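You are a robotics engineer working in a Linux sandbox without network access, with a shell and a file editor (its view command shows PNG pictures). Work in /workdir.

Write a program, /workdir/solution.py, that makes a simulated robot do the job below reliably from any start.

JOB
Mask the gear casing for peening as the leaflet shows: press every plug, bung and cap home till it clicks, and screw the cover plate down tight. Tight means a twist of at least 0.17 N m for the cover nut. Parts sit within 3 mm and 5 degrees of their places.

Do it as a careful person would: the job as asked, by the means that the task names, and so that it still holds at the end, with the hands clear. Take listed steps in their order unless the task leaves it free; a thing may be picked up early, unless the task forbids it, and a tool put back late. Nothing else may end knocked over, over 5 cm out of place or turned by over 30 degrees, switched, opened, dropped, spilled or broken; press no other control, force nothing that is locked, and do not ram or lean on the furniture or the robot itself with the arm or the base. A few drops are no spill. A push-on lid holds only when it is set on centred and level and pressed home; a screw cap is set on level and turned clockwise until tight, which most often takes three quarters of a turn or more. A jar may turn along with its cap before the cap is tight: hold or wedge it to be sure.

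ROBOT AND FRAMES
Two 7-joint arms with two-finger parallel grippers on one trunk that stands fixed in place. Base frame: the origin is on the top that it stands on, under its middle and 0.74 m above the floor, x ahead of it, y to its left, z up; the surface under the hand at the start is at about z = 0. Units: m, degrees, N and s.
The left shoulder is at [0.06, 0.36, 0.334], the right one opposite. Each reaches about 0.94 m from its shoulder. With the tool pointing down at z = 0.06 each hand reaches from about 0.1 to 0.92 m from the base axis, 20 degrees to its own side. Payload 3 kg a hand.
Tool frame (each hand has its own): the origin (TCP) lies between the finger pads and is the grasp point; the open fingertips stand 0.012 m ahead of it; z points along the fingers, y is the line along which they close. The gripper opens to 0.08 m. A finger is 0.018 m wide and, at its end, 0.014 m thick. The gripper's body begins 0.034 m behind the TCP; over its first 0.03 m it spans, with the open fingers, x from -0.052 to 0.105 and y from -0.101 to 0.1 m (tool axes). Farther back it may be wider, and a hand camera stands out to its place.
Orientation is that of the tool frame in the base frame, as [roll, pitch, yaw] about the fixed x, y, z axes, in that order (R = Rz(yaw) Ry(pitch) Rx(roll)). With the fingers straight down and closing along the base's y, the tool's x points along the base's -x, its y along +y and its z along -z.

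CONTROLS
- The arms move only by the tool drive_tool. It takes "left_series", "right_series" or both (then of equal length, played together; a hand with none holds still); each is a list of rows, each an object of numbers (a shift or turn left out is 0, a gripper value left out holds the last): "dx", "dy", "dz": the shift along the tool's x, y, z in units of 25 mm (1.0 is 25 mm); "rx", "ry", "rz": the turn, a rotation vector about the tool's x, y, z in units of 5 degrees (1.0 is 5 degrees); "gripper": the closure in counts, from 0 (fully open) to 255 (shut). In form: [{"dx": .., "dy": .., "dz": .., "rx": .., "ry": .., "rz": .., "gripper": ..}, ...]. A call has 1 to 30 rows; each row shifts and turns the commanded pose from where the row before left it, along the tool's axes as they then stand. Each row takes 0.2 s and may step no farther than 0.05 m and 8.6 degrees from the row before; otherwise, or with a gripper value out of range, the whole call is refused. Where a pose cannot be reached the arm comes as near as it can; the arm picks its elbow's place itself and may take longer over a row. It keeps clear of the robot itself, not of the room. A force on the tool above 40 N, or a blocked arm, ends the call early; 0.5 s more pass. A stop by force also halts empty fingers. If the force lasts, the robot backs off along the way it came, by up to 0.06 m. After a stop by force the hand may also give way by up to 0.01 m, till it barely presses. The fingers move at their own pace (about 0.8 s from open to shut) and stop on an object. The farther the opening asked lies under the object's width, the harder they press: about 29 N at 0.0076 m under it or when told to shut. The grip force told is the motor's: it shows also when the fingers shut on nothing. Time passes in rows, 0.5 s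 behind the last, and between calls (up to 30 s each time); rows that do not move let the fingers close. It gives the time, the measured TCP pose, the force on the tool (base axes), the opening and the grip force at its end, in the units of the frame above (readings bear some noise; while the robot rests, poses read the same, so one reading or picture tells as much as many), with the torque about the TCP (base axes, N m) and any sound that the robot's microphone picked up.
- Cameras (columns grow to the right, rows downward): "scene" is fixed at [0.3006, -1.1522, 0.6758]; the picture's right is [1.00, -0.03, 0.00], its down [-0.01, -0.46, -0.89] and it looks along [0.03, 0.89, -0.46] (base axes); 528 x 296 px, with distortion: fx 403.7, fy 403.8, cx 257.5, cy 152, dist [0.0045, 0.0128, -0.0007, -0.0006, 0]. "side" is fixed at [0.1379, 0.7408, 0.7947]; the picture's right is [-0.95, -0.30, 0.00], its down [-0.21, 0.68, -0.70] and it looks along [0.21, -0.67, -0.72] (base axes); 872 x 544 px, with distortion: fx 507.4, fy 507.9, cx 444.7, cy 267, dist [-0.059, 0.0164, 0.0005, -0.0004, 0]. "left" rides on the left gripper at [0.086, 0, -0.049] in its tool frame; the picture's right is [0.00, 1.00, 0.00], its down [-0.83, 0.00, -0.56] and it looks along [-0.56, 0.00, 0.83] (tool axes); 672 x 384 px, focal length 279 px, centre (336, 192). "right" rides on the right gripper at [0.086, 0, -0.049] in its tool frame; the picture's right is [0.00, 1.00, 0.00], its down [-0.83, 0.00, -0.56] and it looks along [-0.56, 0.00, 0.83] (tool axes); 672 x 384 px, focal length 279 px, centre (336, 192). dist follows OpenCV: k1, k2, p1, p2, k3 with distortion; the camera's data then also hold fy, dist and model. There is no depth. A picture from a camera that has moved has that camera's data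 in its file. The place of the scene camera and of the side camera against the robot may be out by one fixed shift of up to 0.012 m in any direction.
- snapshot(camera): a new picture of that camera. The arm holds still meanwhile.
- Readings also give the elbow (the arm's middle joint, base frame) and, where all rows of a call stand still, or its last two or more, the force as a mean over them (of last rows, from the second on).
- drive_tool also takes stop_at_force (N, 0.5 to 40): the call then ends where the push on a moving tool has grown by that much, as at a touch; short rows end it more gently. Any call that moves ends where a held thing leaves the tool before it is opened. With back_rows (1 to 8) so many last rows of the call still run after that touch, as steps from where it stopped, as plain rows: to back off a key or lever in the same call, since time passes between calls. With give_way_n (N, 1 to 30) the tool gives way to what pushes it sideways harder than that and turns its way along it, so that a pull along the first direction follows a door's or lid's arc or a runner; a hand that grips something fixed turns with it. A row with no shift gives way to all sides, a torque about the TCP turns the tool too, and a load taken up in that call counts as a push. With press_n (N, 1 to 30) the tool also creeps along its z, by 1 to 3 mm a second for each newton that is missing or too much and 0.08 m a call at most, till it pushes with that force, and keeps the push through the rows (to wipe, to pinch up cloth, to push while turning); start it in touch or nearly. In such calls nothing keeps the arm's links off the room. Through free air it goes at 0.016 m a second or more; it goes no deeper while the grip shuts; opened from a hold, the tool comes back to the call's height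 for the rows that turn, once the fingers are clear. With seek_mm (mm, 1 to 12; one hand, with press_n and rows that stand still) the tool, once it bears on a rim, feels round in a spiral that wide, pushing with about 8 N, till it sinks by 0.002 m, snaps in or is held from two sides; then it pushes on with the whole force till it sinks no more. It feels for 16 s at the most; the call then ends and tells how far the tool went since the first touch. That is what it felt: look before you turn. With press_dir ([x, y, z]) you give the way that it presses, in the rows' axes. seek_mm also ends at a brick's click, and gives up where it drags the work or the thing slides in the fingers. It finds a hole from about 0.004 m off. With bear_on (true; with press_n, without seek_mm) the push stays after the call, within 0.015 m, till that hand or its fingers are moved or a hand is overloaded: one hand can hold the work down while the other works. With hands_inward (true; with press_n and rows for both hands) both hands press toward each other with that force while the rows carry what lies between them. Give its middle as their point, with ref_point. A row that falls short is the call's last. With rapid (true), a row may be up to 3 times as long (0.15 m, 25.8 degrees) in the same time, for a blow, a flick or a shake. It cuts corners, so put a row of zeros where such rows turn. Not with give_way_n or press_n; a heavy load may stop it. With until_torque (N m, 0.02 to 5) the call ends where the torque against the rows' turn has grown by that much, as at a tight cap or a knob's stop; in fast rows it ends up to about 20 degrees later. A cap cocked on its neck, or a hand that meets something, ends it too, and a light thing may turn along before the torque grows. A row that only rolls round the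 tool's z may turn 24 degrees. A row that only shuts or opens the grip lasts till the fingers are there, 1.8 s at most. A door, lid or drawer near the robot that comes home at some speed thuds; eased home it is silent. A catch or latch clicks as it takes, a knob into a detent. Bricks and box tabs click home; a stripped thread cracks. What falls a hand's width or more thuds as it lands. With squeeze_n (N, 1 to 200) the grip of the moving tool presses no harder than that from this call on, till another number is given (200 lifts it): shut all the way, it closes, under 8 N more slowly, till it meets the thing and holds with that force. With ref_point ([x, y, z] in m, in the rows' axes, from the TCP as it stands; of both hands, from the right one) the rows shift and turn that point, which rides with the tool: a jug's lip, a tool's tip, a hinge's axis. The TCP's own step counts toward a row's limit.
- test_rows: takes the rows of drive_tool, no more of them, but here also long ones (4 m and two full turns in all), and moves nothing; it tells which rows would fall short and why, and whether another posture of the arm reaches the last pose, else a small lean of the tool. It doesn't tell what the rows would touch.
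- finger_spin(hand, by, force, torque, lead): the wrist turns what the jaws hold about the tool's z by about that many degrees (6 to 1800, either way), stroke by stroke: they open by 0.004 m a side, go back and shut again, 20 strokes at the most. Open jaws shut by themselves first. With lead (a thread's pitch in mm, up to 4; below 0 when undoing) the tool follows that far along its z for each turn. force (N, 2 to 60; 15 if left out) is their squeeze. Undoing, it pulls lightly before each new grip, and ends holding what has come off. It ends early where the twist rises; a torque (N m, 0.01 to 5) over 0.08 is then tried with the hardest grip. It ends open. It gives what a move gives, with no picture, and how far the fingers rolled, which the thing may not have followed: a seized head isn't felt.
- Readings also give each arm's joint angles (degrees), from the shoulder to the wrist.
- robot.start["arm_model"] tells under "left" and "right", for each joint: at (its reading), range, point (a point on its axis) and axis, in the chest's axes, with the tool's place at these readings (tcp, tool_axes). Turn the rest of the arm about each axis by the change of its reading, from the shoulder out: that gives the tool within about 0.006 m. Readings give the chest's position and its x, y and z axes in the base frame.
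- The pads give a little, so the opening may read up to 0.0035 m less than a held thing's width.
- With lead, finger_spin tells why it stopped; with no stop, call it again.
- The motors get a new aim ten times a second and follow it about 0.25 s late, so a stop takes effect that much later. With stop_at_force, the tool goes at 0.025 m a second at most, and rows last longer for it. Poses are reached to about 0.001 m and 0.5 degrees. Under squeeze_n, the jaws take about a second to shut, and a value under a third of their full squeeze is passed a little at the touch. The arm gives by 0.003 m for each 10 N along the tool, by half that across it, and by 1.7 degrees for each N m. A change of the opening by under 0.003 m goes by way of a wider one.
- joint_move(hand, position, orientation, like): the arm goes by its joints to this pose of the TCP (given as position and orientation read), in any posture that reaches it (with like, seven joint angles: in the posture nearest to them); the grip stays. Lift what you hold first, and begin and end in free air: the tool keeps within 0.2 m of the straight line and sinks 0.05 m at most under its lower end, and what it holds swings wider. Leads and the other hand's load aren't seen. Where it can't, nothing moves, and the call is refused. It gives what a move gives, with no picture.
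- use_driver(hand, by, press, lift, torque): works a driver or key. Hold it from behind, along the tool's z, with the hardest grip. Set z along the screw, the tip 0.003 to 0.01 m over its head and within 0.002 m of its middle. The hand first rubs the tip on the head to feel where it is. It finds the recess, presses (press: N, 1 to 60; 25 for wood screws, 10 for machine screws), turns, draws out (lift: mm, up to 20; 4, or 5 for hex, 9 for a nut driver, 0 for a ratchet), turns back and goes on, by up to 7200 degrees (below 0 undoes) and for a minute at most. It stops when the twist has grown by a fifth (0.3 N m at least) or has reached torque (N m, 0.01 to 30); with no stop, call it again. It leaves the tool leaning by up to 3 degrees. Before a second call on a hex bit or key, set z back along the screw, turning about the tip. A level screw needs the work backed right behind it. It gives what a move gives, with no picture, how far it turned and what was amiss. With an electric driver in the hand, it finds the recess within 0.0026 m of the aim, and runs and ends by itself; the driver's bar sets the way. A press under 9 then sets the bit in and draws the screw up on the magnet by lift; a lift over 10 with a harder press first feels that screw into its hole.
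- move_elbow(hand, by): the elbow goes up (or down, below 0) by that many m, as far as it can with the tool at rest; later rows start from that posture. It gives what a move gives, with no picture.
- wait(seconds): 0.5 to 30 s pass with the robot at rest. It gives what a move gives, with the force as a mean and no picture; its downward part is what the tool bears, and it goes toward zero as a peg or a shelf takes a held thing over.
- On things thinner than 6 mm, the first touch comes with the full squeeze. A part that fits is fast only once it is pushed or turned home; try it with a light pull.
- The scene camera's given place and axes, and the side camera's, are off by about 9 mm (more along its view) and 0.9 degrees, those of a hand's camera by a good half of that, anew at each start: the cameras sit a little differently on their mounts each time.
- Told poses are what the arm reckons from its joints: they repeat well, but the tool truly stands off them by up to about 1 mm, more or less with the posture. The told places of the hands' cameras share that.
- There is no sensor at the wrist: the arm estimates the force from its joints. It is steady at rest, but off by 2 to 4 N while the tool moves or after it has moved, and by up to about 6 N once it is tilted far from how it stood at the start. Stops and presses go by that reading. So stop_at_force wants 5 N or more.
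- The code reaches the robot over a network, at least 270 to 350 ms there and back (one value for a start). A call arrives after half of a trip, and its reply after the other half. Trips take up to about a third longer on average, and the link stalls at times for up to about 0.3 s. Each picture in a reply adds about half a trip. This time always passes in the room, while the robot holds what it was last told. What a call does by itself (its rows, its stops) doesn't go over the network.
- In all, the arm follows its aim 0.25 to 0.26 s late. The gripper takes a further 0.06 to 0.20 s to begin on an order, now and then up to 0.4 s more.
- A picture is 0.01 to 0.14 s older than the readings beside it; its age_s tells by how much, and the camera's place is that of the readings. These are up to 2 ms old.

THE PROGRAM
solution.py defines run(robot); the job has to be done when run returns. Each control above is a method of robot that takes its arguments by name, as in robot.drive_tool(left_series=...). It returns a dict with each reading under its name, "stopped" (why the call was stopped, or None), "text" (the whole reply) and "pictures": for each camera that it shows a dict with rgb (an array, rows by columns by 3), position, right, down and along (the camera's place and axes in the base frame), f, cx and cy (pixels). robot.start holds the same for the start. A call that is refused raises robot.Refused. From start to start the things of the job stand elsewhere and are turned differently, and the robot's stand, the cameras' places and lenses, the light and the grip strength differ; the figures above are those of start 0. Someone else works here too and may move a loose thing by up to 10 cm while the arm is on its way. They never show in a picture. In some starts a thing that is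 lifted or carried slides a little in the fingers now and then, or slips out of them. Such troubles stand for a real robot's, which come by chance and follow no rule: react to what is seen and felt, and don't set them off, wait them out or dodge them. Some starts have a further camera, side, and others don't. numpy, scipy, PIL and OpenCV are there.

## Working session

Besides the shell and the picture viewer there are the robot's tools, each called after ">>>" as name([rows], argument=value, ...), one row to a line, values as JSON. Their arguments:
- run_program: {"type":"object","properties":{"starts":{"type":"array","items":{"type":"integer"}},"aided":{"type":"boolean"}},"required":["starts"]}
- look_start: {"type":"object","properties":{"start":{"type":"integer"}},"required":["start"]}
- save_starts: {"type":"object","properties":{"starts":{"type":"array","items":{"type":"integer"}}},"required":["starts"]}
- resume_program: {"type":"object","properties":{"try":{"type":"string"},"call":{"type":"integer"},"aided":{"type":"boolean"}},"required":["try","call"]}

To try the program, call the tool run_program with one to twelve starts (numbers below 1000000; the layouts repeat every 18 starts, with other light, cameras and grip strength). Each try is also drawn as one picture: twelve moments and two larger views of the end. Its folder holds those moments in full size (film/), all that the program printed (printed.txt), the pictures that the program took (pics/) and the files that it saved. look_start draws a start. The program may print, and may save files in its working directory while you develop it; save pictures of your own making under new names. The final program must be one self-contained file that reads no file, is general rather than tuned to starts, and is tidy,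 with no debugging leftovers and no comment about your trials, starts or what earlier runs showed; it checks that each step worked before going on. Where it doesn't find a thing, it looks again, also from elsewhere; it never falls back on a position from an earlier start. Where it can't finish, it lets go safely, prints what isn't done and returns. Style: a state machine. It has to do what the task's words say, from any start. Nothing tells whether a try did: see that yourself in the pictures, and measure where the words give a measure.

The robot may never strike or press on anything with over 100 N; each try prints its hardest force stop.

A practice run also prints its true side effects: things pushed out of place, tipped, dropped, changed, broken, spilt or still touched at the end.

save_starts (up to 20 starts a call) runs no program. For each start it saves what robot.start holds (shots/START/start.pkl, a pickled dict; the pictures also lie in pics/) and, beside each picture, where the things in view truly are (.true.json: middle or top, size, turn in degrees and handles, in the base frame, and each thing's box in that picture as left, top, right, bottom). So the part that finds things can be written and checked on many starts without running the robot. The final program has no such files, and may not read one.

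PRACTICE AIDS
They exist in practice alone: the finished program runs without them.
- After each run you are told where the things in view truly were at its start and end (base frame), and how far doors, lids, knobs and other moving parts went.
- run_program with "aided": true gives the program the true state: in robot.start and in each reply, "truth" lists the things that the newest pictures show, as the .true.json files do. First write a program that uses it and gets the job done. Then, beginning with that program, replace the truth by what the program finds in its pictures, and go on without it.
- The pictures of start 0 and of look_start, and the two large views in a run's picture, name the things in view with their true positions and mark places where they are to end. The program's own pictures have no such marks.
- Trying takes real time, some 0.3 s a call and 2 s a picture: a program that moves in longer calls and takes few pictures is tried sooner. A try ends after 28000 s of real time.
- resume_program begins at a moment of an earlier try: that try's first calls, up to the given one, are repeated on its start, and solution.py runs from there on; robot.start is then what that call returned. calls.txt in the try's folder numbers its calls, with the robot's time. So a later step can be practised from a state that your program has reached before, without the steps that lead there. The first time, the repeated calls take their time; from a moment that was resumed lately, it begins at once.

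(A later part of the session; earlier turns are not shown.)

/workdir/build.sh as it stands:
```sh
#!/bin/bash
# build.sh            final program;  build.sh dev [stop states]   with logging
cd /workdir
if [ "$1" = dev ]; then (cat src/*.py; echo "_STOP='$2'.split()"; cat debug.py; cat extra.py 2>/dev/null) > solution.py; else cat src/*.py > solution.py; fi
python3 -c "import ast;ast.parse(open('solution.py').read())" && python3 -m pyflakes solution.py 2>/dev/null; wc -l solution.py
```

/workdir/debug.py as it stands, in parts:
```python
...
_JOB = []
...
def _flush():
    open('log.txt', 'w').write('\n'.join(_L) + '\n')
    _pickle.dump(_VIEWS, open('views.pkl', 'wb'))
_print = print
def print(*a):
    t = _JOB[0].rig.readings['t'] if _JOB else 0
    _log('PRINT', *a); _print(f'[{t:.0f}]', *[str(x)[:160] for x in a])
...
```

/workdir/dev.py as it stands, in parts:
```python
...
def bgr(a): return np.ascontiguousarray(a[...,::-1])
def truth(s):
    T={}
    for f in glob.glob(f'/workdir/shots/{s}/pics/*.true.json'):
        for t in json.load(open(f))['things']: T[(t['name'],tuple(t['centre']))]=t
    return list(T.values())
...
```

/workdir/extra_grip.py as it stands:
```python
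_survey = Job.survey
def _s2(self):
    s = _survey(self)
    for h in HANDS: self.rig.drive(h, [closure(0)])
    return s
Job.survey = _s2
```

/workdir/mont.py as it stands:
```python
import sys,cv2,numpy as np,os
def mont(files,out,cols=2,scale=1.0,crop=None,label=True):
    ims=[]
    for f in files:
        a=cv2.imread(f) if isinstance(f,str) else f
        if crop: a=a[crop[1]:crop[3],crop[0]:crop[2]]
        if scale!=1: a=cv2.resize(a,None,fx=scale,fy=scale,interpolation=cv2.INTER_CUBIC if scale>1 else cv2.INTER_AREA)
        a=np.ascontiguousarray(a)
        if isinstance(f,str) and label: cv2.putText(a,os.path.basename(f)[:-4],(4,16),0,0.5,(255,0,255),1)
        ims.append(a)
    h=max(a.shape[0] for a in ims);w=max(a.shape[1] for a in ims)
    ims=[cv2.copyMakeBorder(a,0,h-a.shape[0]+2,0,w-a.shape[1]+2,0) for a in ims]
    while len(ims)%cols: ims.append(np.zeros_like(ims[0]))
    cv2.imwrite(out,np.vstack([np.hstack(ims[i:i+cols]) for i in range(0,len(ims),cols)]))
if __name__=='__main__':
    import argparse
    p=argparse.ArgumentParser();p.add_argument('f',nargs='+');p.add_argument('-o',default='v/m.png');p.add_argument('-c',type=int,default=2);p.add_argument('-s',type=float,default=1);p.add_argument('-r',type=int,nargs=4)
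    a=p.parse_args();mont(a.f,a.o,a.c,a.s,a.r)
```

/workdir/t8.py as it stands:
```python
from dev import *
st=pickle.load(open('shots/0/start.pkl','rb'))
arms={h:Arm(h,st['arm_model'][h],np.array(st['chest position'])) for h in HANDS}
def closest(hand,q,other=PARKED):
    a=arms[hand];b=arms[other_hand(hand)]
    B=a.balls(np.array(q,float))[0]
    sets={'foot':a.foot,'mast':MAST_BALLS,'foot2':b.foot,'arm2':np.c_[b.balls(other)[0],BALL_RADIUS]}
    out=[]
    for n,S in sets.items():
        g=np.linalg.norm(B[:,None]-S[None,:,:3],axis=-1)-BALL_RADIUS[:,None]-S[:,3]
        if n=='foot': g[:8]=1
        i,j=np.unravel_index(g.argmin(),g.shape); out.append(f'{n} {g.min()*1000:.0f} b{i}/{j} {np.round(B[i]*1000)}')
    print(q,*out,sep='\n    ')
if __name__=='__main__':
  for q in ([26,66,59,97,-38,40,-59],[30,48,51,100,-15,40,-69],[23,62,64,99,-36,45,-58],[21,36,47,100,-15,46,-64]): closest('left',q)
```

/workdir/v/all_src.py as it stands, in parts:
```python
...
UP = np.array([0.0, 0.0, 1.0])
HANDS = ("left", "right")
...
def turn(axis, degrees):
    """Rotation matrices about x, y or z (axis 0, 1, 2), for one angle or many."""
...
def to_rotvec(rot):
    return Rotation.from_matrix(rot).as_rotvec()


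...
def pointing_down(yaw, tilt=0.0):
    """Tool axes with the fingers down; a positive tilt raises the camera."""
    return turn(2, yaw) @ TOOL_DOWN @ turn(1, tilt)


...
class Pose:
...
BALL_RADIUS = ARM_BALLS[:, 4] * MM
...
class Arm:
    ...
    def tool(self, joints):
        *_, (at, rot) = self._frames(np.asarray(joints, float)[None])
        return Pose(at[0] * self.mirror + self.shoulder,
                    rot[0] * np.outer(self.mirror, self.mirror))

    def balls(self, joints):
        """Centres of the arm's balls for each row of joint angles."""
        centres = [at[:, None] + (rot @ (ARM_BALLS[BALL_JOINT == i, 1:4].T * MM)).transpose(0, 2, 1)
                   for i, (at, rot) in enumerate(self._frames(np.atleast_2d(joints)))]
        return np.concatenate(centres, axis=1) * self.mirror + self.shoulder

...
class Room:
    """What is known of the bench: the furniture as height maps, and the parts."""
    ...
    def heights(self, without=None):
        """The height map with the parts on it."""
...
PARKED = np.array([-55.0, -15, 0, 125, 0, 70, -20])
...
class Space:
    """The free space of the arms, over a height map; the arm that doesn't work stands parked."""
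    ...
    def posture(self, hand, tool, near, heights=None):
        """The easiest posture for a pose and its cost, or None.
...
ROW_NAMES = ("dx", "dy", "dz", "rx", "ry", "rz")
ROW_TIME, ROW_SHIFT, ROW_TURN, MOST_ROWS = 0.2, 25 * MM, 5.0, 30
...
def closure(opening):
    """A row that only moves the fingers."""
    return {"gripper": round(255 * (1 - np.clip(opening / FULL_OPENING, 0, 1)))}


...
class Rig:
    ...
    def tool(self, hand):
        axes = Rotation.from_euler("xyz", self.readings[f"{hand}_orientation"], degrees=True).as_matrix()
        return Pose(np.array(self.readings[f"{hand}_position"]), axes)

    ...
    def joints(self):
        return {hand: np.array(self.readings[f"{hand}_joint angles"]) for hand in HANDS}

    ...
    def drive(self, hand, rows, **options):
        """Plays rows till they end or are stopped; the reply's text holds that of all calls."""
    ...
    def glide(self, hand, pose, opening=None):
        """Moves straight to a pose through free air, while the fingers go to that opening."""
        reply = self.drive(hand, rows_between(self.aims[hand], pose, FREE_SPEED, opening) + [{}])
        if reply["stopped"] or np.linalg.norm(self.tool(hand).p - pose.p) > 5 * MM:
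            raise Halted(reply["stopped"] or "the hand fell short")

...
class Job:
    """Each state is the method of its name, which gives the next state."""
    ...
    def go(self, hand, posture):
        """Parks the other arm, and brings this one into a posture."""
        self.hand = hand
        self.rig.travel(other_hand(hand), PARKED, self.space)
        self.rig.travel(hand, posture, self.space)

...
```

```bash
cd /workdir && sed -n '605p' runs/015_start0/log.txt | cut -c100-400; cat > t9.py <<'E'
from t8 import *
for q in ([26,66,59,97,-38,40,-59],[28,67,59,91,-32,50,-77],[23,62,64,99,-36,45,-58]):
    a=arms['left'];T=a.tool(q);print(T.p*1000,'\n',T.R)
    B=a.balls(np.array(q,float))[0]*1000
    for i in range(14,len(B)):
        r=np.hypot(B[i,0]-60,B[i,1]+360)-BALL_RADIUS[i]*1000
        if r<130: print('   ',i,np.round(B[i]),'gap to axis %.0f'%r)
print(arms['right'].balls(PARKED)[0][:10]*1000)
E
python3 t9.py; cat shots/0/pics/000_side.json | head -30; ls runs/015_start0/film
```

```text
/0 e [-0.9 -0.2 23.1]  left hand out of reach, approached as far as the arm can: row 3 (row 3: the arm would meet the robot's body; short by 0.023 m and 0.0 degrees)
[ 178.82 -324.23   93.12] 
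 [[ 0.76  0.5  -0.41]
 [ 0.44 -0.86 -0.24]
 [-0.47  0.   -0.88]]
    25 [ 215. -303.  171.] gap to axis 129
    26 [ 194. -271.  168.] gap to axis 127
    32 [ 181. -276.  141.] gap to axis 123
    34 [ 201. -311.  142.] gap to axis 125
    37 [ 176. -300.  111.] gap to axis 114
    38 [ 198. -338.  111.] gap to axis 124
    39 [ 171. -310.   93.] gap to axis 108
    40 [ 187. -338.   93.] gap to axis 116
[ 184.59 -322.1    93.04] 
 [[ 0.84  0.27 -0.46]
 [ 0.24 -0.96 -0.13]
 [-0.48  0.   -0.88]]
    37 [ 188. -298.  111.] gap to axis 126
    38 [ 200. -341.  111.] gap to axis 125
    39 [ 180. -307.   93.] gap to axis 119
    40 [ 189. -337.   93.] gap to axis 118
[ 172.47 -318.5   146.82] 
 [[ 0.77  0.49 -0.41]
 [ 0.44 -0.87 -0.22]
 [-0.47 -0.01 -0.88]]
    25 [ 209. -299.  224.] gap to axis 125
    26 [ 189. -267.  222.] gap to axis 125
    32 [ 176. -272.  196.] gap to axis 122
    34 [ 195. -306.  195.] gap to axis 122
    37 [ 170. -295.  165.] gap to axis 112
    38 [ 192. -333.  164.] gap to axis 118
    39 [ 165. -305.  147.] gap to axis 105
    40 [ 180. -332.  147.] gap to axis 110
[[  60.1  -360.1   168.9 ]
 [  51.91 -365.84  218.9 ]
 [  31.43 -380.18  273.9 ]
 [   4.4  -399.1   333.9 ]
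 [ 115.8  -321.1   333.9 ]
 [  79.86 -327.3   391.86]
 [  51.22 -329.98  444.98]
 [  34.86 -324.06  498.11]
 [  27.44 -313.46  546.4 ]
 [  62.35 -314.49  603.76]]
{"position": [0.1379, 0.7408, 0.7947], "right": [-0.9539, -0.3001, 0.0], "down": [-0.2148, 0.6827, -0.6985], "along": [0.2096, -0.6663, -0.7156], "f": 507.4, "cx": 444.7, "cy": 267.0, "fy": 507.9, "dist": [-0.059, 0.0164, 0.0005, -0.0004, 0], "model": "radial", "age_s": 0.06}00_0s.png
01_43s.png
02_91s.png
03_131s.png
04_197s.png
05_277s.png
06_347s.png
07_488s.png
08_678s.png
09_844s.png
10_990s.png
11_1138s.png
```

```bash
cd /workdir && cat > t10.py <<'E'
from t8 import *
import PIL.Image
def fixedview(name,s=0,k=2):
    p=pickle.load(open(f'shots/{s}/start.pkl','rb'))['pictures'][name]
    R=np.array([p['right'],p['down'],p['along']]);c=np.array(p['position'])
    def proj(X):
        l=(np.asarray(X)-c)@R.T; return (l[...,:2]/l[...,2:]*p['f']+[p['cx'],p['cy']])*k,l[...,2]
    return cv2.resize(bgr(p['rgb']),None,fx=k,fy=k,interpolation=cv2.INTER_CUBIC),proj,p['f']*k
a,proj,f=fixedview('scene',k=4)
for h in HANDS:
    for b in arms[h].foot:
        px,d=proj(b[:3]); cv2.circle(a,tuple(px.astype(int)),int(b[3]*f/d),(255,0,255),1)
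b,proj,f=fixedview('side',k=3)
for h in HANDS:
    for c in arms[h].foot:
        px,d=proj(c[:3]); cv2.circle(b,tuple(px.astype(int)),int(c[3]*f/d),(255,0,255),1)
cv2.imwrite('v/a.png',np.hstack([a[400:1184,200:900],b[200:984,1600:2300]]))
E
python3 t10.py
```

```text
(no output)
```

View /workdir/v/a.png

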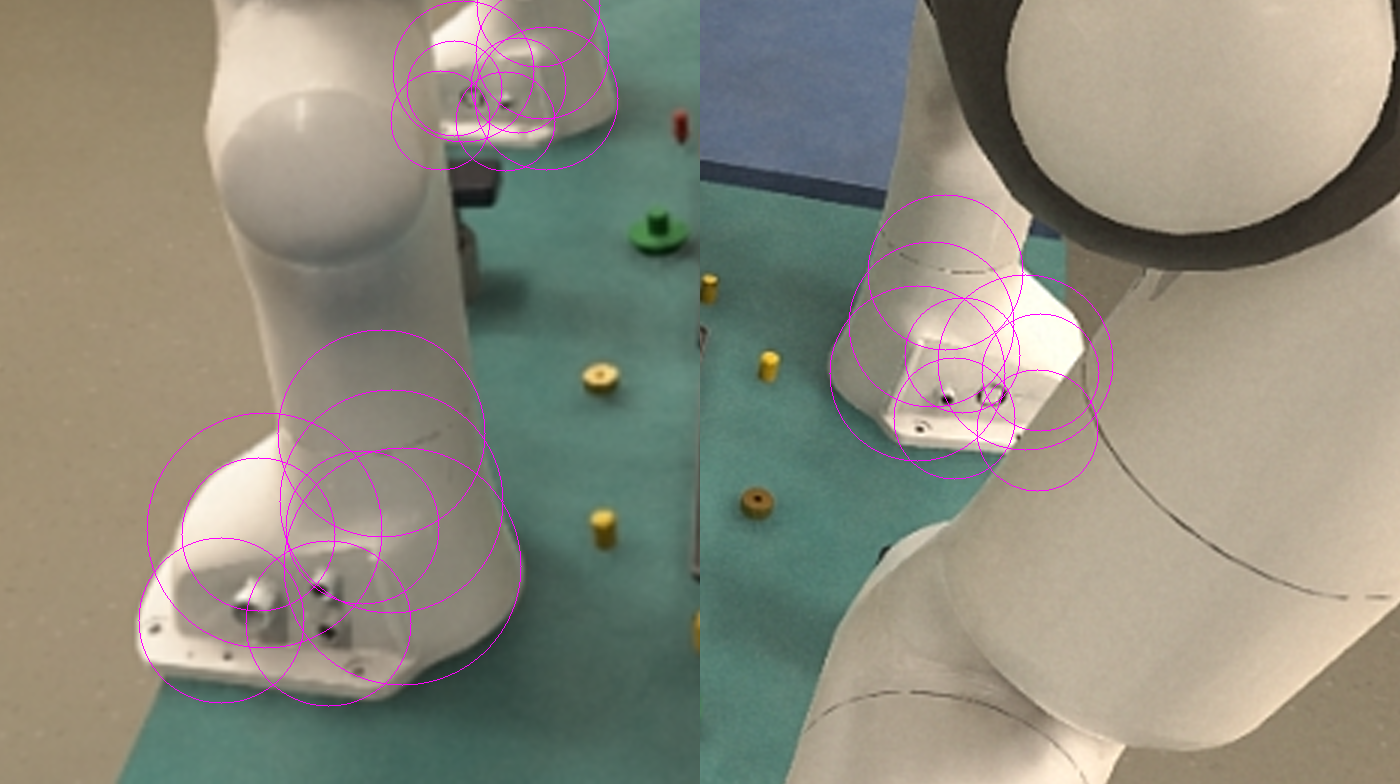

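```bash
cd /workdir && grep -rhoE "would meet[^;]{0,40}" runs/*/printed.txt runs/*/log.txt runs/*/calls.txt 2>/dev/null | sort | uniq -c; grep -rlE "would meet" runs/*/printed.txt | head; grep -hE "would meet" runs/00*/printed.txt | cut -c1-260 | head -14; cat mkexp.sh; head -c 1500 runs/015_start0/calls.txt
```

```text
      4 would meet the other arm
     19 would meet the robot's body
runs/003_start0/printed.txt
runs/005_start0/printed.txt
{'stopped': None, 'text': 'right hand would fall short: row 1 (row 1: the arm would meet the other arm; short by 0.206 m and 0.0 degrees; no clear posture reaches the last pose from here)', 'right hand would fall short': 'row 1 (row 1: the arm would meet the o
left hand would fall short: row 1 (row 1: the arm would meet the robot's body; short by 0.229 m and 0.0 degrees; no clear posture reaches the last pose from here; it does with the tool turned by [-30.0, 0.0, 0.0] degrees about the base axes)
right hand would fall short: row 1 (row 1: the arm would meet the robot's body; short by 0.034 m and 6.0 degrees; no clear posture reaches the last pose from here; it does with the tool turned by [0.0, 30.0, 0.0] degrees about the base axes)
right hand would fall short: row 1 (row 1: the arm would meet the robot's body; short by 0.07 m and 0.0 degrees; no clear posture reaches the last pose from here; it does with the tool turned by [30.0, 0.0, 0.0] degrees about the base axes)
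SELF [0.221, 0.2565, 0.1009] [71.3, 33.3, 4.3, 107.6, -3.8, 39.0, -102.0] [[309. 452. 126.  18.]] ['ow 11 (row 11: the arm would meet the other arm; short by 0.008 m and 0.0 degrees)']
SELF [0.2208, 0.2574, 0.0997] [72.1, 33.5, 3.4, 107.3, -2.9, 39.2, -12.8] [[310. 453. 124.  19.]] ['ow 11 (row 11: the arm would meet the other arm; short by 0.008 m and 0.0 degrees)']
SELF [0.0551, 0.0296, 0.0946] [53.7, 5.5, 34.6, 158.1, -10.5, 17.2, -62.6] [[128. 228. -28. 173.]] ["ow 21 (row 21: the arm would meet the robot's body; short by 0.004 m and 1.0 degrees)"]
SELF [0.2113, -0.3602, 0.0795] [117.9, 57.3, -85.6, 173.7, 65.6, 76.8, -44.7] [[ 19.  28.   5. 263.]] ["ow 10 (row 10: the arm would meet the robot's body; short by 0.006 m and 0.0 degrees)"]
SELF [0.1996, -0.3801, 0.051] [-30.6, 16.8, 26.7, 162.2, -18.9, 60.8, -25.1] [[ 84.  52. 297. 550.]] ["ow 3 (row 3: the arm would meet the robot's body; short by 0.009 m and 5.0 degrees)"]
#!/bin/bash
cd /workdir; (cat src/a_geo.py; sed 's/class Arm:/class Arm2:/' src/b_arm.py; cat base.py exp.py -) > solution.py
1 1.9 s drive_tool
2 4.0 s drive_tool
3 6.9 s joint_move
4 8.7 s joint_move
5 10.0 s wait
6 10.3 s snapshot
7 12.1 s joint_move
8 13.4 s wait
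9 13.7 s snapshot
10 16.2 s joint_move
11 17.5 s wait
12 17.8 s snapshot
13 19.6 s joint_move
14 21.0 s wait
15 21.3 s snapshot
16 29.9 s joint_move
17 31.1 s wait
18 31.5 s snapshot
19 34.3 s joint_move
20 35.6 s wait
21 35.9 s snapshot
22 38.4 s joint_move
23 39.7 s wait
24 40.0 s snapshot
25 43.5 s joint_move
26 45.3 s joint_move
27 47.0 s joint_move
28 48.3 s wait
29 48.6 s snapshot
30 50.4 s joint_move
31 51.7 s wait
32 52.0 s snapshot
33 54.6 s joint_move
34 55.9 s wait
35 56.2 s snapshot
36 58.1 s joint_move
37 59.4 s wait
38 59.7 s snapshot
39 61.9 s joint_move
40 63.2 s wait
41 63.6 s snapshot
42 66.4 s joint_move
43 67.8 s wait
44 68.1 s snapshot
45 70.6 s joint_move
46 71.9 s wait
47 72.2 s snapshot
48 90.6 s joint_move
49 92.2 s drive_tool
50 92.5 s snapshot
51 96.7 s drive_tool
52 98.6 s drive_tool
53 100.7 s drive_tool
54 103.4 s joint_move
55 104.8 s drive_tool
56 105.2 s snapshot
57 107.3 s drive_tool
58 109.9 s joint_move
59 111.2 s wait
60 111.5 s snapshot
61 114.7 s joint_move
62 116.0 s wait
63 116.3 s snapshot
64 119.8 s joint_move
65 121.1 s wait
66 121.4 s snapshot
67 123.2 s joint_move
68 124.5 s wait
69 124.8 s snapshot
70 127.3 s joint_move
71 128.6 s wait
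72 128.9 s snapshot
73 130.8 s joint_move
74 132.2 s wait
75 132.5 s snapshot
76 135.8 s joint_move
77 138.3 s joint_move
78 139.6 s wait
79 139.9 s snapshot
```

```bash
cd /workdir && cat > t11.py <<'E'
from dev import *
for s in range(18):
    o=[]
    for t in truth(s):
        c=np.array(t['centre']);d=[np.hypot(c[0]-.06,c[1]-y) for y in (.36,-.36)];m=np.hypot(c[0],c[1])
        if min(d)<0.175 or m<0.16: o.append(f"{t['name']} {c[:2]*1000} t{t['tilt']} foot {min(d)*1000:.0f} mast {m*1000:.0f}")
    print(s,*o,sep=' | ')
E
python3 t11.py; grep -h "would fall short" runs/003_start0/printed.txt | head -3 | cut -c1-900
```

```text
0 | small plug [201. 272.] t0 foot 166 mast 338 | stud cap [ 179. -321.] t0 foot 125 mast 368
1
2 | cover nut [ 83. 115.] t0 foot 246 mast 142
3 | small plug [222. 297.] t0 foot 174 mast 371 | stud cap [ 81. -43.] t0 foot 318 mast 92
4 | wide plug [154. 486.] t0 foot 157 mast 510
5 | small plug [202. 340.] t0 foot 143 mast 395 | small plug [170. 263.] t96 foot 147 mast 313
6 | small bung [ 194. -330.] t0 foot 137 mast 383
7
8 | small plug [209. 275.] t0 foot 172 mast 345 | stud cap [ 133. -246.] t0 foot 135 mast 280 | cover nut [ 225. -315.] t23 foot 171 mast 387
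9 | small plug [213. 296.] t0 foot 166 mast 365
10 | small plug [199. 293.] t0 foot 154 mast 354 | stud cap [ 90. -49.] t0 foot 312 mast 102
11
12 | small plug [217. 337.] t0 foot 159 mast 401 | stud cap [ 136. -264.] t0 foot 122 mast 297
13 | wide plug [202. 276.] t0 foot 165 mast 342
14 | small plug [202. 404.] t0 foot 149 mast 452 | stud cap [103. -34.] t0 foot 329 mast 108
15
16 | small plug [217. 435.] t0 foot 174 mast 486
17
{'stopped': None, 'text': 'right hand would fall short: row 1 (row 1: the arm would meet the other arm; short by 0.206 m and 0.0 degrees; no clear posture reaches the last pose from here)', 'right hand would fall short': 'row 1 (row 1: the arm would meet the other arm; short by 0.206 m and 0.0 degrees; no clear posture reaches the last pose from here)', 'pictures': {}}
left hand would fall short: row 1 (row 1: the arm would meet the robot's body; short by 0.229 m and 0.0 degrees; no clear posture reaches the last pose from here; it does with the tool turned by [-30.0, 0.0, 0.0] degrees about the base axes)
right hand would fall short: row 1 (row 1: the arm would meet the robot's body; short by 0.034 m and 6.0 degrees; no clear posture reaches the last pose from here; it does with the tool turned by [0.0, 30.0, 0.0] degrees about the base axes)
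```

```bash
cd /workdir && cat > extra.py <<'E'
import re as _re
def run(robot):
    job = Job(robot); rig = job.rig; _JOB[:] = [job, 'x']
    out = []
    def row(a, b):
        return dict(zip(ROW_NAMES, np.r_[(b.p - a.p) @ a.R / ROW_SHIFT, np.degrees(to_rotvec(a.R.T @ b.R)) / ROW_TURN].tolist()))
    def test(hand, poses, tag):
        ps = [rig.aims[hand]] + poses
        r = robot.test_rows(**{hand + '_series': [row(a, b) for a, b in zip(ps, ps[1:])]})
        out.append((tag, hand, rig.joints, [(p.p, p.R) for p in ps], r['text']))
    def at(hand, pose):
        q, _ = job.space.posture(hand, pose, rig.joints[hand]); job.go(hand, q)
    for hand in HANDS:
        tool = rig.tool(hand)
        rig.glide(hand, Pose(np.array([min(tool.p[0], 0.42), tool.p[1], max(tool.p[2], 0.34)]), tool.R))
    try:
        axis = np.array([0.06, -0.36, 0])
        for hand in HANDS:
            at(hand, Pose(np.array([0.30, -0.28, 0.2]), pointing_down(200, 0)))
            rig.drive(hand, [closure(0.024)])
            for az, z, tilt in product((0, 22, 45, 68), (0.015, 0.05, 0.09, 0.13, 0.18), (0, -20, -45)):
                d = turn(2, az)[:, 0]; R = pointing_down(az + 180, tilt)
                test(hand, [Pose(axis + d * 0.24 + UP * z, R), Pose(axis + d * 0.05 + UP * z, R)], ('foot', az, z, tilt))
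        for hand in ('right',):
            at(hand, Pose(np.array([0.2, -0.1, 0.2]), pointing_down(180, 0)))
            for az, z, tilt in product((0, -25, -50, 40), (0.015, 0.05, 0.09, 0.15), (0, -20, -45)):
                d = turn(2, az)[:, 0]; R = pointing_down(az + 180, tilt)
                test(hand, [Pose(d * 0.22 + UP * z, R), Pose(d * 0.02 + UP * z, R)], ('mast', az, z, tilt))
    except Exception:
        _print(_tb.format_exc()[-900:])
    _pickle.dump(out, open('tests.pkl', 'wb')); _flush()
E
./build.sh dev; python3 - <<'E'
from dev import *
print(pointing_down(180,-45))
E
```

```text
2144 solution.py
[[ 0.71 -0.   -0.71]
 [-0.   -1.    0.  ]
 [-0.71  0.   -0.71]]
```

```bash
cd /workdir && cat > t12.py <<'E'
from t8 import *
room=Room(); sp=Space(arms,room.heights())
for h in HANDS:
  for p in ((0.30,-0.28,0.2),(0.33,-0.28,0.22),(0.2,-0.1,0.2)):
    for yaw in (180,200,160):
        print(h,p,yaw,sp.posture(h,Pose(np.array(p),pointing_down(yaw)),PARKED))
E
python3 t12.py
```

```text
left (0.3, -0.28, 0.2) 180 (array([  50.71,   33.26,   22.36,   93.76,  -14.6 ,   55.88, -102.  ]), np.float64(0.5304266991147677))
left (0.3, -0.28, 0.2) 200 (array([ 48.67,  33.77,  24.86,  93.68, -16.34,  56.18, -81.  ]), np.float64(0.5151687069703479))
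left (0.3, -0.28, 0.2) 160 (array([  46.68,   34.34,   27.33,   93.59,  -18.09,   56.51, -120.  ]), np.float64(0.5395289857784781))
left (0.33, -0.28, 0.22) 180 (array([  62.82,   31.9 ,    5.25,   89.97,   -3.26,   58.29, -111.  ]), np.float64(0.5008778382875645))
left (0.33, -0.28, 0.22) 200 (array([ 60.53,  32.04,   8.05,  89.94,  -5.01,  58.37, -90.  ]), np.float64(0.5031929070791679))
left (0.33, -0.28, 0.22) 160 (array([  65.12,   31.81,    2.44,   89.98,   -1.52,   58.24, -132.  ]), np.float64(0.501972965565568))
left (0.2, -0.1, 0.2) 180 (array([  -8.99,    1.71,   81.95,  140.02,   -2.65,   39.77, -105.  ]), np.float64(1.2628361637805636))
left (0.2, -0.1, 0.2) 200 (array([ 89.87,   0.25, -16.79, 140.03,   0.11,  39.74, -87.  ]), np.float64(0.4062247949315865))
left (0.2, -0.1, 0.2) 160 (array([  -0.75,    0.84,   73.77,  140.03,   -1.27,   39.74, -126.  ]), np.float64(1.115566770474356))
right (0.3, -0.28, 0.2) 180 (None, inf)
right (0.3, -0.28, 0.2) 200 (None, inf)
right (0.3, -0.28, 0.2) 160 (None, inf)
right (0.33, -0.28, 0.22) 180 (array([  70.48,  -70.54,  -61.66,  168.41,  -58.66,   76.32, -120.  ]), np.float64(3.984437059960802))
right (0.33, -0.28, 0.22) 200 (array([  69.27,  -68.65,  -60.64,  168.63,  -57.38,   74.52, -141.  ]), np.float64(3.869716855270692))
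right (0.33, -0.28, 0.22) 160 (array([ -36.29,  -68.75,   60.7 ,  168.61,   57.46,   74.62, -186.  ]), np.float64(3.5957332457706026))
right (0.2, -0.1, 0.2) 180 (array([  12.73,  -54.06,   59.27,  168.6 ,   53.15,   60.42, -156.  ]), np.float64(2.6975757347959046))
right (0.2, -0.1, 0.2) 200 (array([  15.13,  -51.28,   56.72,  168.99,   50.4 ,   57.84, -174.  ]), np.float64(2.700705959280622))
right (0.2, -0.1, 0.2) 160 (array([  13.93,  -52.63,   58.01,  168.8 ,   51.77,   59.09, -135.  ]), np.float64(2.624080679955708))
```

```bash
cd /workdir && python3 - <<'E'
s=open('extra.py').read()
s=s.replace("""        for hand in HANDS:
            at(hand, Pose(np.array([0.30""","""        for hand in ('left',):
            at(hand, Pose(np.array([0.30""").replace("for hand in ('right',):","for hand in ('left',):")
open('extra.py','w').write(s)
E
./build.sh dev
```

```text
2144 solution.py
```

>>> run_program(starts=[0])

```text
start 0: the program ran to its end; ended at 48 s after 114 calls; force stops 0; side effects: none; picture: runs/016_start0/film.png
truly, at the start (base frame, m): cover plate middle [0.292, -0.215, 0.009], turned 0.0 degrees; small plug middle [0.268, 0.404, 0.017], turned -66.0 degrees; small plug middle [0.515, 0.31, 0.017], turned -19.0 degrees; small plug middle [0.24, 0.361, 0.017], turned -151.0 degrees; small plug middle [0.441, 0.446, 0.017], turned -55.0 degrees; small plug middle [0.232, 0.203, 0.027], turned -162.0 degrees; small plug middle [0.201, 0.272, 0.017], turned -108.0 degrees; wide plug middle [0.388, 0.484, 0.017], turned 171.0 degrees; wide plug middle [0.394, 0.455, 0.013], turned 74.0 degrees; large bung middle [0.191, 0.071, 0.017], turned -43.0 degrees; small bung middle [0.502, -0.188, 0.017], turned -125.0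 degrees; stud cap middle [0.179, -0.321, 0.011], turned -56.0 degrees; stud cap middle [0.337, -0.414, 0.011], turned -68.0 degrees; stud cap middle [0.477, -0.073, 0.011], turned 33.0 degrees; stud cap middle [0.247, -0.417, 0.011], turned -49.0 degrees; cover nut middle [0.161, -0.149, 0.008], turned -14.0 degrees
truly, at the end (base frame, m): cover plate middle [0.292, -0.215, 0.009], turned 0.0 degrees; small plug middle [0.268, 0.404, 0.017], turned -66.0 degrees; small plug middle [0.515, 0.31, 0.017], turned -19.0 degrees; small plug middle [0.24, 0.361, 0.017], turned -151.0 degrees; small plug middle [0.441, 0.446, 0.017], turned -55.0 degrees; small plug middle [0.232, 0.203, 0.027], turned -162.0 degrees; small plug middle [0.201, 0.272, 0.017], turned -108.0 degrees; wide plug middle [0.388, 0.484, 0.017], turned 171.0 degrees; wide plug middle [0.394, 0.455, 0.013], turned 74.0 degrees; large bung middle [0.191, 0.071, 0.017], turned -43.0 degrees; small bung middle [0.502, -0.188, 0.017], turned -125.0 degrees; stud cap middle [0.179, -0.321, 0.011], turned -56.0 degrees; stud cap middle [0.337, -0.414, 0.011], turned -68.0 degrees; stud cap middle [0.477, -0.073, 0.011], turned 33.0 degrees; stud cap middle [0.247, -0.417, 0.011], turned -49.0 degrees; cover nut middle [0.161, -0.149, 0.008], turned -14.0 degrees
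```

```bash
cd /workdir && cat > t13.py <<'E'
from dev import *
import re
T=pickle.load(open('runs/016_start0/tests.pkl','rb'))
print(T[0][4][:400]); 
last=None
for tag,h,j,ps,text in T:
    m=re.findall(r"row (\d): ([^;]*); short by ([\d.]+) m",text)
    s=' '.join(f"r{a}:{b.replace('the arm would meet the ','')[:8]}:{(50 if tag[0]=='foot' else 20)+float(c)*1000:.0f}" for a,b,c in m)
    if tag[:3]!=last: print(); print(tag[:3],end=' ')
    last=tag[:3]; print('|',tag[3],s,end=' ')
E
python3 t13.py
```

```text
left hand would fall short: row 2 (row 2: the arm would meet the robot's body; short by 0.104 m and 0.0 degrees; no clear posture reaches the last pose from here)

('foot', 0, 0.015) | 0 r2:robot's :154 | -20 r2:other ar:145 | -45 r1:the arm :79 
('foot', 0, 0.05) | 0 r2:other ar:191 | -20 r2:other ar:145 | -45 r1:the arm :70 
('foot', 0, 0.09) | 0 r2:other ar:240 | -20 r2:other ar:169 | -45 r1:the arm :64 
('foot', 0, 0.13) | 0 r1:other ar:62 | -20 r2:other ar:181 | -45 r1:the arm :60 
('foot', 0, 0.18) | 0 r1:other ar:59 | -20 r2:other ar:167 | -45 r1:the arm :58 
('foot', 22, 0.015) | 0 r2:other ar:155 | -20 r2:robot's :138 | -45 r2:robot's :109 
('foot', 22, 0.05) | 0 r2:other ar:178 | -20 r2:robot's :138 | -45 r2:robot's :118 
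('foot', 22, 0.09) | 0 r2:other ar:203 | -20 r2:robot's :141 | -45 r2:robot's :118 
('foot', 22, 0.13) | 0 r2:other ar:190 | -20 r2:other ar:120 | -45 r2:other ar:118 
('foot', 22, 0.18) | 0 r2:other ar:191 | -20 r2:other ar:145 | -45 r2:other ar:84 
('foot', 45, 0.015) | 0 r2:other ar:157 | -20 r2:robot's :139 | -45 r2:robot's :111 
('foot', 45, 0.05) | 0 r2:other ar:181 | -20 r2:robot's :139 | -45 r2:robot's :120 
('foot', 45, 0.09) | 0 r2:other ar:192 | -20 r2:robot's :138 | -45 r2:robot's :120 
('foot', 45, 0.13) | 0 r2:other ar:195 | -20 r2:other ar:123 | -45 r2:robot's :120 
('foot', 45, 0.18) | 0 r2:other ar:197 | -20 r2:other ar:142 | -45 r2:other ar:84 
('foot', 68, 0.015) | 0 r2:robot's :157 | -20 r2:robot's :138 | -45 r2:robot's :109 
('foot', 68, 0.05) | 0 r2:other ar:164 | -20 r2:robot's :138 | -45 r2:robot's :120 
('foot', 68, 0.09) | 0 r2:other ar:179 | -20 r2:robot's :138 | -45 r2:robot's :120 
('foot', 68, 0.13) | 0 r2:other ar:181 | -20 r2:robot's :117 | -45 r2:robot's :120 
('foot', 68, 0.18) | 0 r2:other ar:182 | -20 r2:other ar:127 | -45 r2:other ar:84 
('mast', 0, 0.015) | 0 r2:robot's :86 | -20 r2:robot's :68 | -45 r2:robot's :50 
('mast', 0, 0.05) | 0 r2:robot's :75 | -20 r2:robot's :65 | -45 r2:robot's :68 
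('mast', 0, 0.09) | 0 r2:robot's :64 | -20 r2:robot's :45 | -45 r2:robot's :47 
('mast', 0, 0.15) | 0 r2:robot's :59 | -20 r2:robot's :29 | -45  
('mast', -25, 0.015) | 0 r2:robot's :86 | -20 r2:robot's :68 | -45 r2:robot's :50 
('mast', -25, 0.05) | 0 r2:robot's :81 | -20 r2:robot's :67 | -45 r2:robot's :68 
('mast', -25, 0.09) | 0 r2:robot's :65 | -20 r2:robot's :45 | -45 r2:robot's :47 
('mast', -25, 0.15) | 0 r2:robot's :53 | -20 r2:robot's :31 | -45 r2:robot's :25 
('mast', -50, 0.015) | 0 r2:robot's :86 | -20 r1:robot's :27 | -45 r1:robot's :42 
('mast', -50, 0.05) | 0 r2:robot's :84 | -20 r1:robot's :26 | -45 r1:robot's :39 
('mast', -50, 0.09) | 0 r2:robot's :67 | -20 r1:other ar:25 | -45 r1:robot's :36 
('mast', -50, 0.15) | 0 r2:robot's :59 | -20 r1:other ar:27 | -45 r2:other ar:176 
('mast', 40, 0.015) | 0 r2:robot's :86 | -20 r2:robot's :67 | -45 r2:robot's :50 
('mast', 40, 0.05) | 0 r2:robot's :140 | -20 r2:robot's :65 | -45 r2:robot's :68 
('mast', 40, 0.09) | 0 r1:joint 4 :32 | -20 r1:joint 4 :39 | -45 r2:robot's :46 
('mast', 40, 0.15) | 0 r1:joint 4 :39 | -20 r1:joint 4 :46 | -45 r1:joint 4 :26 
```

```bash
cd /workdir && mv extra.py extra_test.py && cp extra_grip.py extra.py && ./build.sh dev choose
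```

```text
2119 solution.py
```

>>> run_program(starts=[1,2,3,4,5,6])

```text
start 1: the program ran to its end; ended at 87 s after 48 calls; force stops 0; side effects: none; picture: runs/017_start1/film.png
truly, at the start (base frame, m): cover plate middle [0.292, -0.265, 0.009], turned 0.0 degrees; small plug middle [0.247, 0.419, 0.017], turned 103.0 degrees; small plug middle [0.207, 0.099, 0.017], turned 157.0 degrees; small plug middle [0.513, 0.182, 0.017], turned -136.0 degrees; small plug middle [0.244, 0.372, 0.017], turned 27.0 degrees; small plug middle [0.218, 0.029, 0.017], turned -54.0 degrees; small plug middle [0.466, 0.286, 0.02], turned -19.0 degrees; wide plug middle [0.489, 0.232, 0.011], turned -74.0 degrees; wide plug middle [0.266, 0.192, 0.017], turned -56.0 degrees; large bung middle [0.152, -0.069, 0.017], turned 17.0 degrees; small bung middle [0.553, -0.31, 0.017], turned -13.0 degrees; stud cap middle [0.484, 0.123, 0.011], turned -171.0 degrees; stud cap middle [0.254, -0.449, 0.011], turned -89.0 degrees; stud cap middle [0.209, -0.188, 0.011], turned -20.0 degrees; stud cap middle [0.494, -0.196, 0.011], turned -18.0 degrees; cover nut middle [0.503, -0.047, 0.008], turned 136.0 degrees
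truly, at the end (base frame, m): cover plate middle [0.292, -0.265, 0.009], turned 0.0 degrees; small plug middle [0.247, 0.419, 0.017], turned 103.0 degrees; small plug middle [0.207, 0.099, 0.017], turned 157.0 degrees; small plug middle [0.513, 0.182, 0.017], turned -136.0 degrees; small plug middle [0.244, 0.372, 0.017], turned 27.0 degrees; small plug middle [0.218, 0.029, 0.017], turned -54.0 degrees; small plug middle [0.466, 0.286, 0.02], turned -19.0 degrees; wide plug middle [0.489, 0.232, 0.011], turned -74.0 degrees; wide plug middle [0.266, 0.192, 0.017], turned -56.0 degrees; large bung middle [0.152, -0.069, 0.017], turned 17.0 degrees; small bung middle [0.553, -0.31, 0.017], turned -13.0 degrees; stud cap middle [0.484, 0.123, 0.011], turned -171.0 degrees; stud cap middle [0.254, -0.449, 0.011], turned -89.0 degrees; stud cap middle [0.209, -0.188, 0.011], turned -20.0 degrees; stud cap middle [0.494, -0.196, 0.011], turned -18.0 degrees; cover nut middle [0.503, -0.047, 0.008], turned 136.0 degrees

start 2: the program ran to its end; ended at 242 s after 133 calls; force stops 0; side effects: none; picture: runs/017_start2/film.png
truly, at the start (base frame, m): cover plate middle [0.32, -0.065, 0.009], turned -84.0 degrees; small plug middle [0.456, 0.556, 0.029], turned -102.0 degrees; small plug middle [0.429, 0.486, 0.029], turned -77.0 degrees; small plug middle [0.297, 0.455, 0.017], turned -158.0 degrees; small plug middle [0.336, 0.653, 0.008], turned -176.0 degrees; small plug middle [0.414, 0.624, 0.029], turned -12.0 degrees; small plug middle [0.468, 0.599, 0.017], turned 134.0 degrees; wide plug middle [0.474, 0.377, 0.011], turned -133.0 degrees; wide plug middle [0.385, 0.663, 0.017], turned 41.0 degrees; large bung middle [0.46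, -0.027, 0.021], turned 178.0 degrees; small bung middle [0.46, -0.144, 0.021], turned 73.0 degrees; stud cap middle [0.482, 0.183, 0.011], turned -41.0 degrees; stud cap middle [0.192, -0.027, 0.011], turned 54.0 degrees; stud cap middle [0.211, -0.212, 0.011], turned 39.0 degrees; stud cap middle [0.38, -0.013, 0.015], turned -148.0 degrees; cover nut middle [0.083, 0.115, 0.008], turned 28.0 degrees
truly, at the end (base frame, m): cover plate middle [0.32, -0.065, 0.009], turned -84.0 degrees; small plug middle [0.456, 0.556, 0.029], turned -102.0 degrees; small plug middle [0.429, 0.486, 0.029], turned -77.0 degrees; small plug middle [0.297, 0.455, 0.017], turned -158.0 degrees; small plug middle [0.336, 0.653, 0.008], turned -176.0 degrees; small plug middle [0.414, 0.624, 0.029], turned -12.0 degrees; small plug middle [0.468, 0.599, 0.017], turned 134.0 degrees; wide plug middle [0.474, 0.377, 0.011], turned -133.0 degrees; wide plug middle [0.385, 0.663, 0.017], turned 41.0 degrees; large bung middle [0.46, -0.027, 0.021], turned 178.0 degrees; small bung middle [0.46, -0.144, 0.021], turned 73.0 degrees; stud cap middle [0.482, 0.183, 0.011], turned -41.0 degrees; stud cap middle [0.192, -0.027, 0.011], turned 54.0 degrees; stud cap middle [0.211, -0.212, 0.011], turned 39.0 degrees; stud cap middle [0.38, -0.013, 0.015], turned -148.0 degrees; cover nut middle [0.083, 0.115, 0.008], turned 28.0 degrees
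[22] survey: the casing doesn't show
[49] survey: the casing doesn't show
[73] survey: the casing doesn't show
[96] survey: the casing doesn't show
[119] survey: the casing doesn't show
[145] survey: the casing doesn't show

start 3: the program ran to its end; ended at 92 s after 48 calls; force stops 0; side effects: none; picture: runs/017_start3/film.png
truly, at the start (base frame, m): cover plate middle [0.242, -0.143, 0.009], turned 131.0 degrees; small plug middle [0.187, 0.179, 0.027], turned 84.0 degrees; small plug middle [0.203, 0.464, 0.017], turned -131.0 degrees; small plug middle [0.157, 0.1, 0.017], turned 15.0 degrees; small plug middle [0.464, 0.39, 0.017], turned 135.0 degrees; small plug middle [0.411, 0.429, 0.017], turned -11.0 degrees; small plug middle [0.222, 0.297, 0.017], turned 57.0 degrees; wide plug middle [0.334, 0.348, 0.029], turned 141.0 degrees; wide plug middle [0.403, 0.479, 0.017], turned -179.0 degrees; large bung middle [0.335, -0.369, 0.017], turned 160.0 degrees; small bung middle [0.326, -0.189, 0.021], turned -90.0 degrees; stud cap middle [0.433, 0.122, 0.011], turned -176.0 degrees; stud cap middle [0.465, -0.167, 0.011], turned 44.0 degrees; stud cap middle [0.081, -0.043, 0.011], turned 115.0 degrees; stud cap middle [0.333, -0.096, 0.015], turned 25.0 degrees; cover nut middle [0.575, -0.256, 0.008], turned 7.0 degrees
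truly, at the end (base frame, m): cover plate middle [0.242, -0.143, 0.009], turned 131.0 degrees; small plug middle [0.187, 0.179, 0.027], turned 84.0 degrees; small plug middle [0.203, 0.464, 0.017], turned -131.0 degrees; small plug middle [0.157, 0.1, 0.017], turned 15.0 degrees; small plug middle [0.464, 0.39, 0.017], turned 135.0 degrees; small plug middle [0.411, 0.429, 0.017], turned -11.0 degrees; small plug middle [0.222, 0.297, 0.017], turned 57.0 degrees; wide plug middle [0.334, 0.348, 0.029], turned 141.0 degrees; wide plug middle [0.403, 0.479, 0.017], turned -179.0 degrees; large bung middle [0.335, -0.369, 0.017], turned 160.0 degrees; small bung middle [0.326, -0.189, 0.021], turned -90.0 degrees; stud cap middle [0.433, 0.122, 0.011], turned -176.0 degrees; stud cap middle [0.465, -0.167, 0.011], turned 44.0 degrees; stud cap middle [0.081, -0.043, 0.011], turned 115.0 degrees; stud cap middle [0.333, -0.096, 0.015], turned 25.0 degrees; cover nut middle [0.575, -0.256, 0.008], turned 7.0 degrees

start 4: the program ran to its end; ended at 89 s after 46 calls; force stops 0; side effects: none; picture: runs/017_start4/film.png
truly, at the start (base frame, m): cover plate middle [0.296, -0.302, 0.005], turned 96.0 degrees; small plug middle [0.343, 0.586, 0.008], turned 179.0 degrees; small plug middle [0.33, 0.423, 0.029], turned -68.0 degrees; small plug middle [0.286, 0.637, 0.017], turned 59.0 degrees; small plug middle [0.438, 0.562, 0.017], turned 146.0 degrees; small plug middle [0.431, 0.243, 0.017], turned -10.0 degrees; small plug middle [0.376, 0.428, 0.017], turned 138.0 degrees; wide plug middle [0.154, 0.486, 0.017], turned 108.0 degrees; wide plug middle [0.471, 0.457, 0.017], turned -112.0 degrees; large bung middle [0.378, -0.094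, 0.021], turned -168.0 degrees; small bung middle [0.165, 0.049, 0.017], turned 48.0 degrees; stud cap middle [0.442, 0.088, 0.011], turned -94.0 degrees; stud cap middle [0.141, -0.156, 0.011], turned 164.0 degrees; stud cap middle [0.201, -0.162, 0.015], turned 156.0 degrees; stud cap middle [0.288, 0.042, 0.011], turned 157.0 degrees; cover nut middle [0.47, -0.067, 0.008], turned -18.0 degrees
truly, at the end (base frame, m): cover plate middle [0.296, -0.302, 0.005], turned 96.0 degrees; small plug middle [0.343, 0.586, 0.008], turned 179.0 degrees; small plug middle [0.33, 0.423, 0.029], turned -68.0 degrees; small plug middle [0.286, 0.637, 0.017], turned 59.0 degrees; small plug middle [0.438, 0.562, 0.017], turned 146.0 degrees; small plug middle [0.431, 0.243, 0.017], turned -10.0 degrees; small plug middle [0.376, 0.428, 0.017], turned 138.0 degrees; wide plug middle [0.154, 0.486, 0.017], turned 108.0 degrees; wide plug middle [0.471, 0.457, 0.017], turned -112.0 degrees; large bung middle [0.378, -0.094, 0.021], turned -168.0 degrees; small bung middle [0.165, 0.049, 0.017], turned 48.0 degrees; stud cap middle [0.442, 0.088, 0.011], turned -94.0 degrees; stud cap middle [0.141, -0.156, 0.011], turned 164.0 degrees; stud cap middle [0.201, -0.162, 0.015], turned 156.0 degrees; stud cap middle [0.288, 0.042, 0.011], turned 157.0 degrees; cover nut middle [0.47, -0.067, 0.008], turned -18.0 degrees

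start 5: the program ran to its end; ended at 95 s after 49 calls; force stops 0; side effects: none; picture: runs/017_start5/film.png
truly, at the start (base frame, m): cover plate middle [0.305, -0.117, 0.009], turned 1.0 degrees; small plug middle [0.44, 0.529, 0.017], turned -73.0 degrees; small plug middle [0.218, 0.268, 0.01], turned -72.0 degrees; small plug middle [0.27, 0.589, 0.017], turned 127.0 degrees; small plug middle [0.237, 0.506, 0.017], turned 18.0 degrees; small plug middle [0.202, 0.34, 0.017], turned 178.0 degrees; small plug middle [0.17, 0.263, 0.008], turned 97.0 degrees; wide plug middle [0.482, 0.497, 0.017], turned 167.0 degrees; wide plug middle [0.472, 0.351, 0.011], turned 152.0 degrees; large bung middle [0.165, 0.005, 0.017], turned 97.0 degrees; small bung middle [0.444, -0.196, 0.021], turned 91.0 degrees; stud cap middle [0.146, -0.089, 0.011], turned -103.0 degrees; stud cap middle [0.512, 0.024, 0.011], turned -79.0 degrees; stud cap middle [0.466, 0.256, 0.011], turned 19.0 degrees; stud cap middle [0.294, -0.249, 0.015], turned 26.0 degrees; cover nut middle [0.394, -0.302, 0.008], turned 69.0 degrees
truly, at the end (base frame, m): cover plate middle [0.305, -0.117, 0.009], turned 1.0 degrees; small plug middle [0.44, 0.529, 0.017], turned -73.0 degrees; small plug middle [0.218, 0.268, 0.01], turned -72.0 degrees; small plug middle [0.27, 0.589, 0.017], turned 127.0 degrees; small plug middle [0.237, 0.506, 0.017], turned 18.0 degrees; small plug middle [0.202, 0.34, 0.017], turned 178.0 degrees; small plug middle [0.17, 0.263, 0.008], turned 97.0 degrees; wide plug middle [0.482, 0.497, 0.017], turned 167.0 degrees; wide plug middle [0.472, 0.351, 0.011], turned 152.0 degrees; large bung middle [0.165, 0.005, 0.017], turned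 97.0 degrees; small bung middle [0.444, -0.196, 0.021], turned 91.0 degrees; stud cap middle [0.146, -0.089, 0.011], turned -103.0 degrees; stud cap middle [0.512, 0.024, 0.011], turned -79.0 degrees; stud cap middle [0.466, 0.256, 0.011], turned 19.0 degrees; stud cap middle [0.294, -0.249, 0.015], turned 26.0 degrees; cover nut middle [0.394, -0.302, 0.008], turned 69.0 degrees

start 6: the program ran to its end; ended at 665 s after 366 calls; force stops 0; side effects: none; picture: runs/017_start6/film.png
truly, at the start (base frame, m): cover plate middle [0.443, -0.296, 0.009], turned 12.0 degrees; small plug middle [0.202, 0.241, 0.017], turned -63.0 degrees; small plug middle [0.345, 0.258, 0.029], turned -7.0 degrees; small plug middle [0.461, 0.34, 0.017], turned -141.0 degrees; small plug middle [0.465, 0.007, 0.017], turned 145.0 degrees; small plug middle [0.271, 0.292, 0.029], turned -113.0 degrees; small plug middle [0.487, 0.088, 0.017], turned 83.0 degrees; wide plug middle [0.404, 0.27, 0.029], turned 41.0 degrees; wide plug middle [0.413, 0.143, 0.017], turned 30.0 degrees; large bung middle [0.498, -0.198, 0.017], turned -178.0 degrees; small bung middle [0.194, -0.33, 0.017], turned 85.0 degrees; stud cap middle [0.129, -0.196, 0.011], turned -140.0 degrees; stud cap middle [0.458, -0.417, 0.015], turned 113.0 degrees; stud cap middle [0.264, -0.422, 0.015], turned -88.0 degrees; stud cap middle [0.374, -0.212, 0.011], turned 84.0 degrees; cover nut middle [0.576, -0.268, 0.008], turned 66.0 degrees
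truly, at the end (base frame, m): cover plate middle [0.443, -0.296, 0.009], turned 12.0 degrees; small plug middle [0.202, 0.241, 0.017], turned -63.0 degrees; small plug middle [0.345, 0.258, 0.029], turned -7.0 degrees; small plug middle [0.461, 0.34, 0.017], turned -141.0 degrees; small plug middle [0.465, 0.007, 0.017], turned 145.0 degrees; small plug middle [0.271, 0.292, 0.029], turned -113.0 degrees; small plug middle [0.487, 0.088, 0.017], turned 83.0 degrees; wide plug middle [0.404, 0.27, 0.029], turned 41.0 degrees; wide plug middle [0.413, 0.143, 0.017], turned 30.0 degrees; large bung middle [0.498, -0.198, 0.017], turned -178.0 degrees; small bung middle [0.194, -0.33, 0.017], turned 85.0 degrees; stud cap middle [0.129, -0.196, 0.011], turned -140.0 degrees; stud cap middle [0.458, -0.417, 0.015], turned 113.0 degrees; stud cap middle [0.264, -0.422, 0.015], turned -88.0 degrees; stud cap middle [0.374, -0.212, 0.011], turned 84.0 degrees; cover nut middle [0.576, -0.268, 0.008], turned 66.0 degrees
[23] survey: the casing doesn't show
[50] survey: the casing doesn't show
[75] survey: the casing doesn't show
[99] survey: the casing doesn't show
[123] survey: the casing doesn't show
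[148] survey: the casing doesn't show
[173] survey: the casing doesn't show
[201] survey: the casing doesn't show
[227] survey: the casing doesn't show
[254] survey: the casing doesn't show
[280] survey: the casing doesn't show
[303] survey: the casing doesn't show
[330] survey: the casing doesn't show
[356] survey: the casing doesn't show
[379] survey: the casing doesn't show
[403] survey: the casing doesn't show
[428] survey: the casing doesn't show
[453] survey: the casing doesn't show
[477] survey: the casing doesn't show
[504] survey: the casing doesn't show
[528] survey: the casing doesn't show
[554] survey: the casing doesn't show
[580] survey: the casing doesn't show
[605] survey: the casing doesn't show
[631] survey: the casing doesn't show
[657] survey: the casing doesn't show
[665] Not done: cover plate, cover nut, cover nut, small bung, large bung, wide plug, wide plug, stud cap, stud cap, stud cap, stud cap, small plug, small plug, small
```

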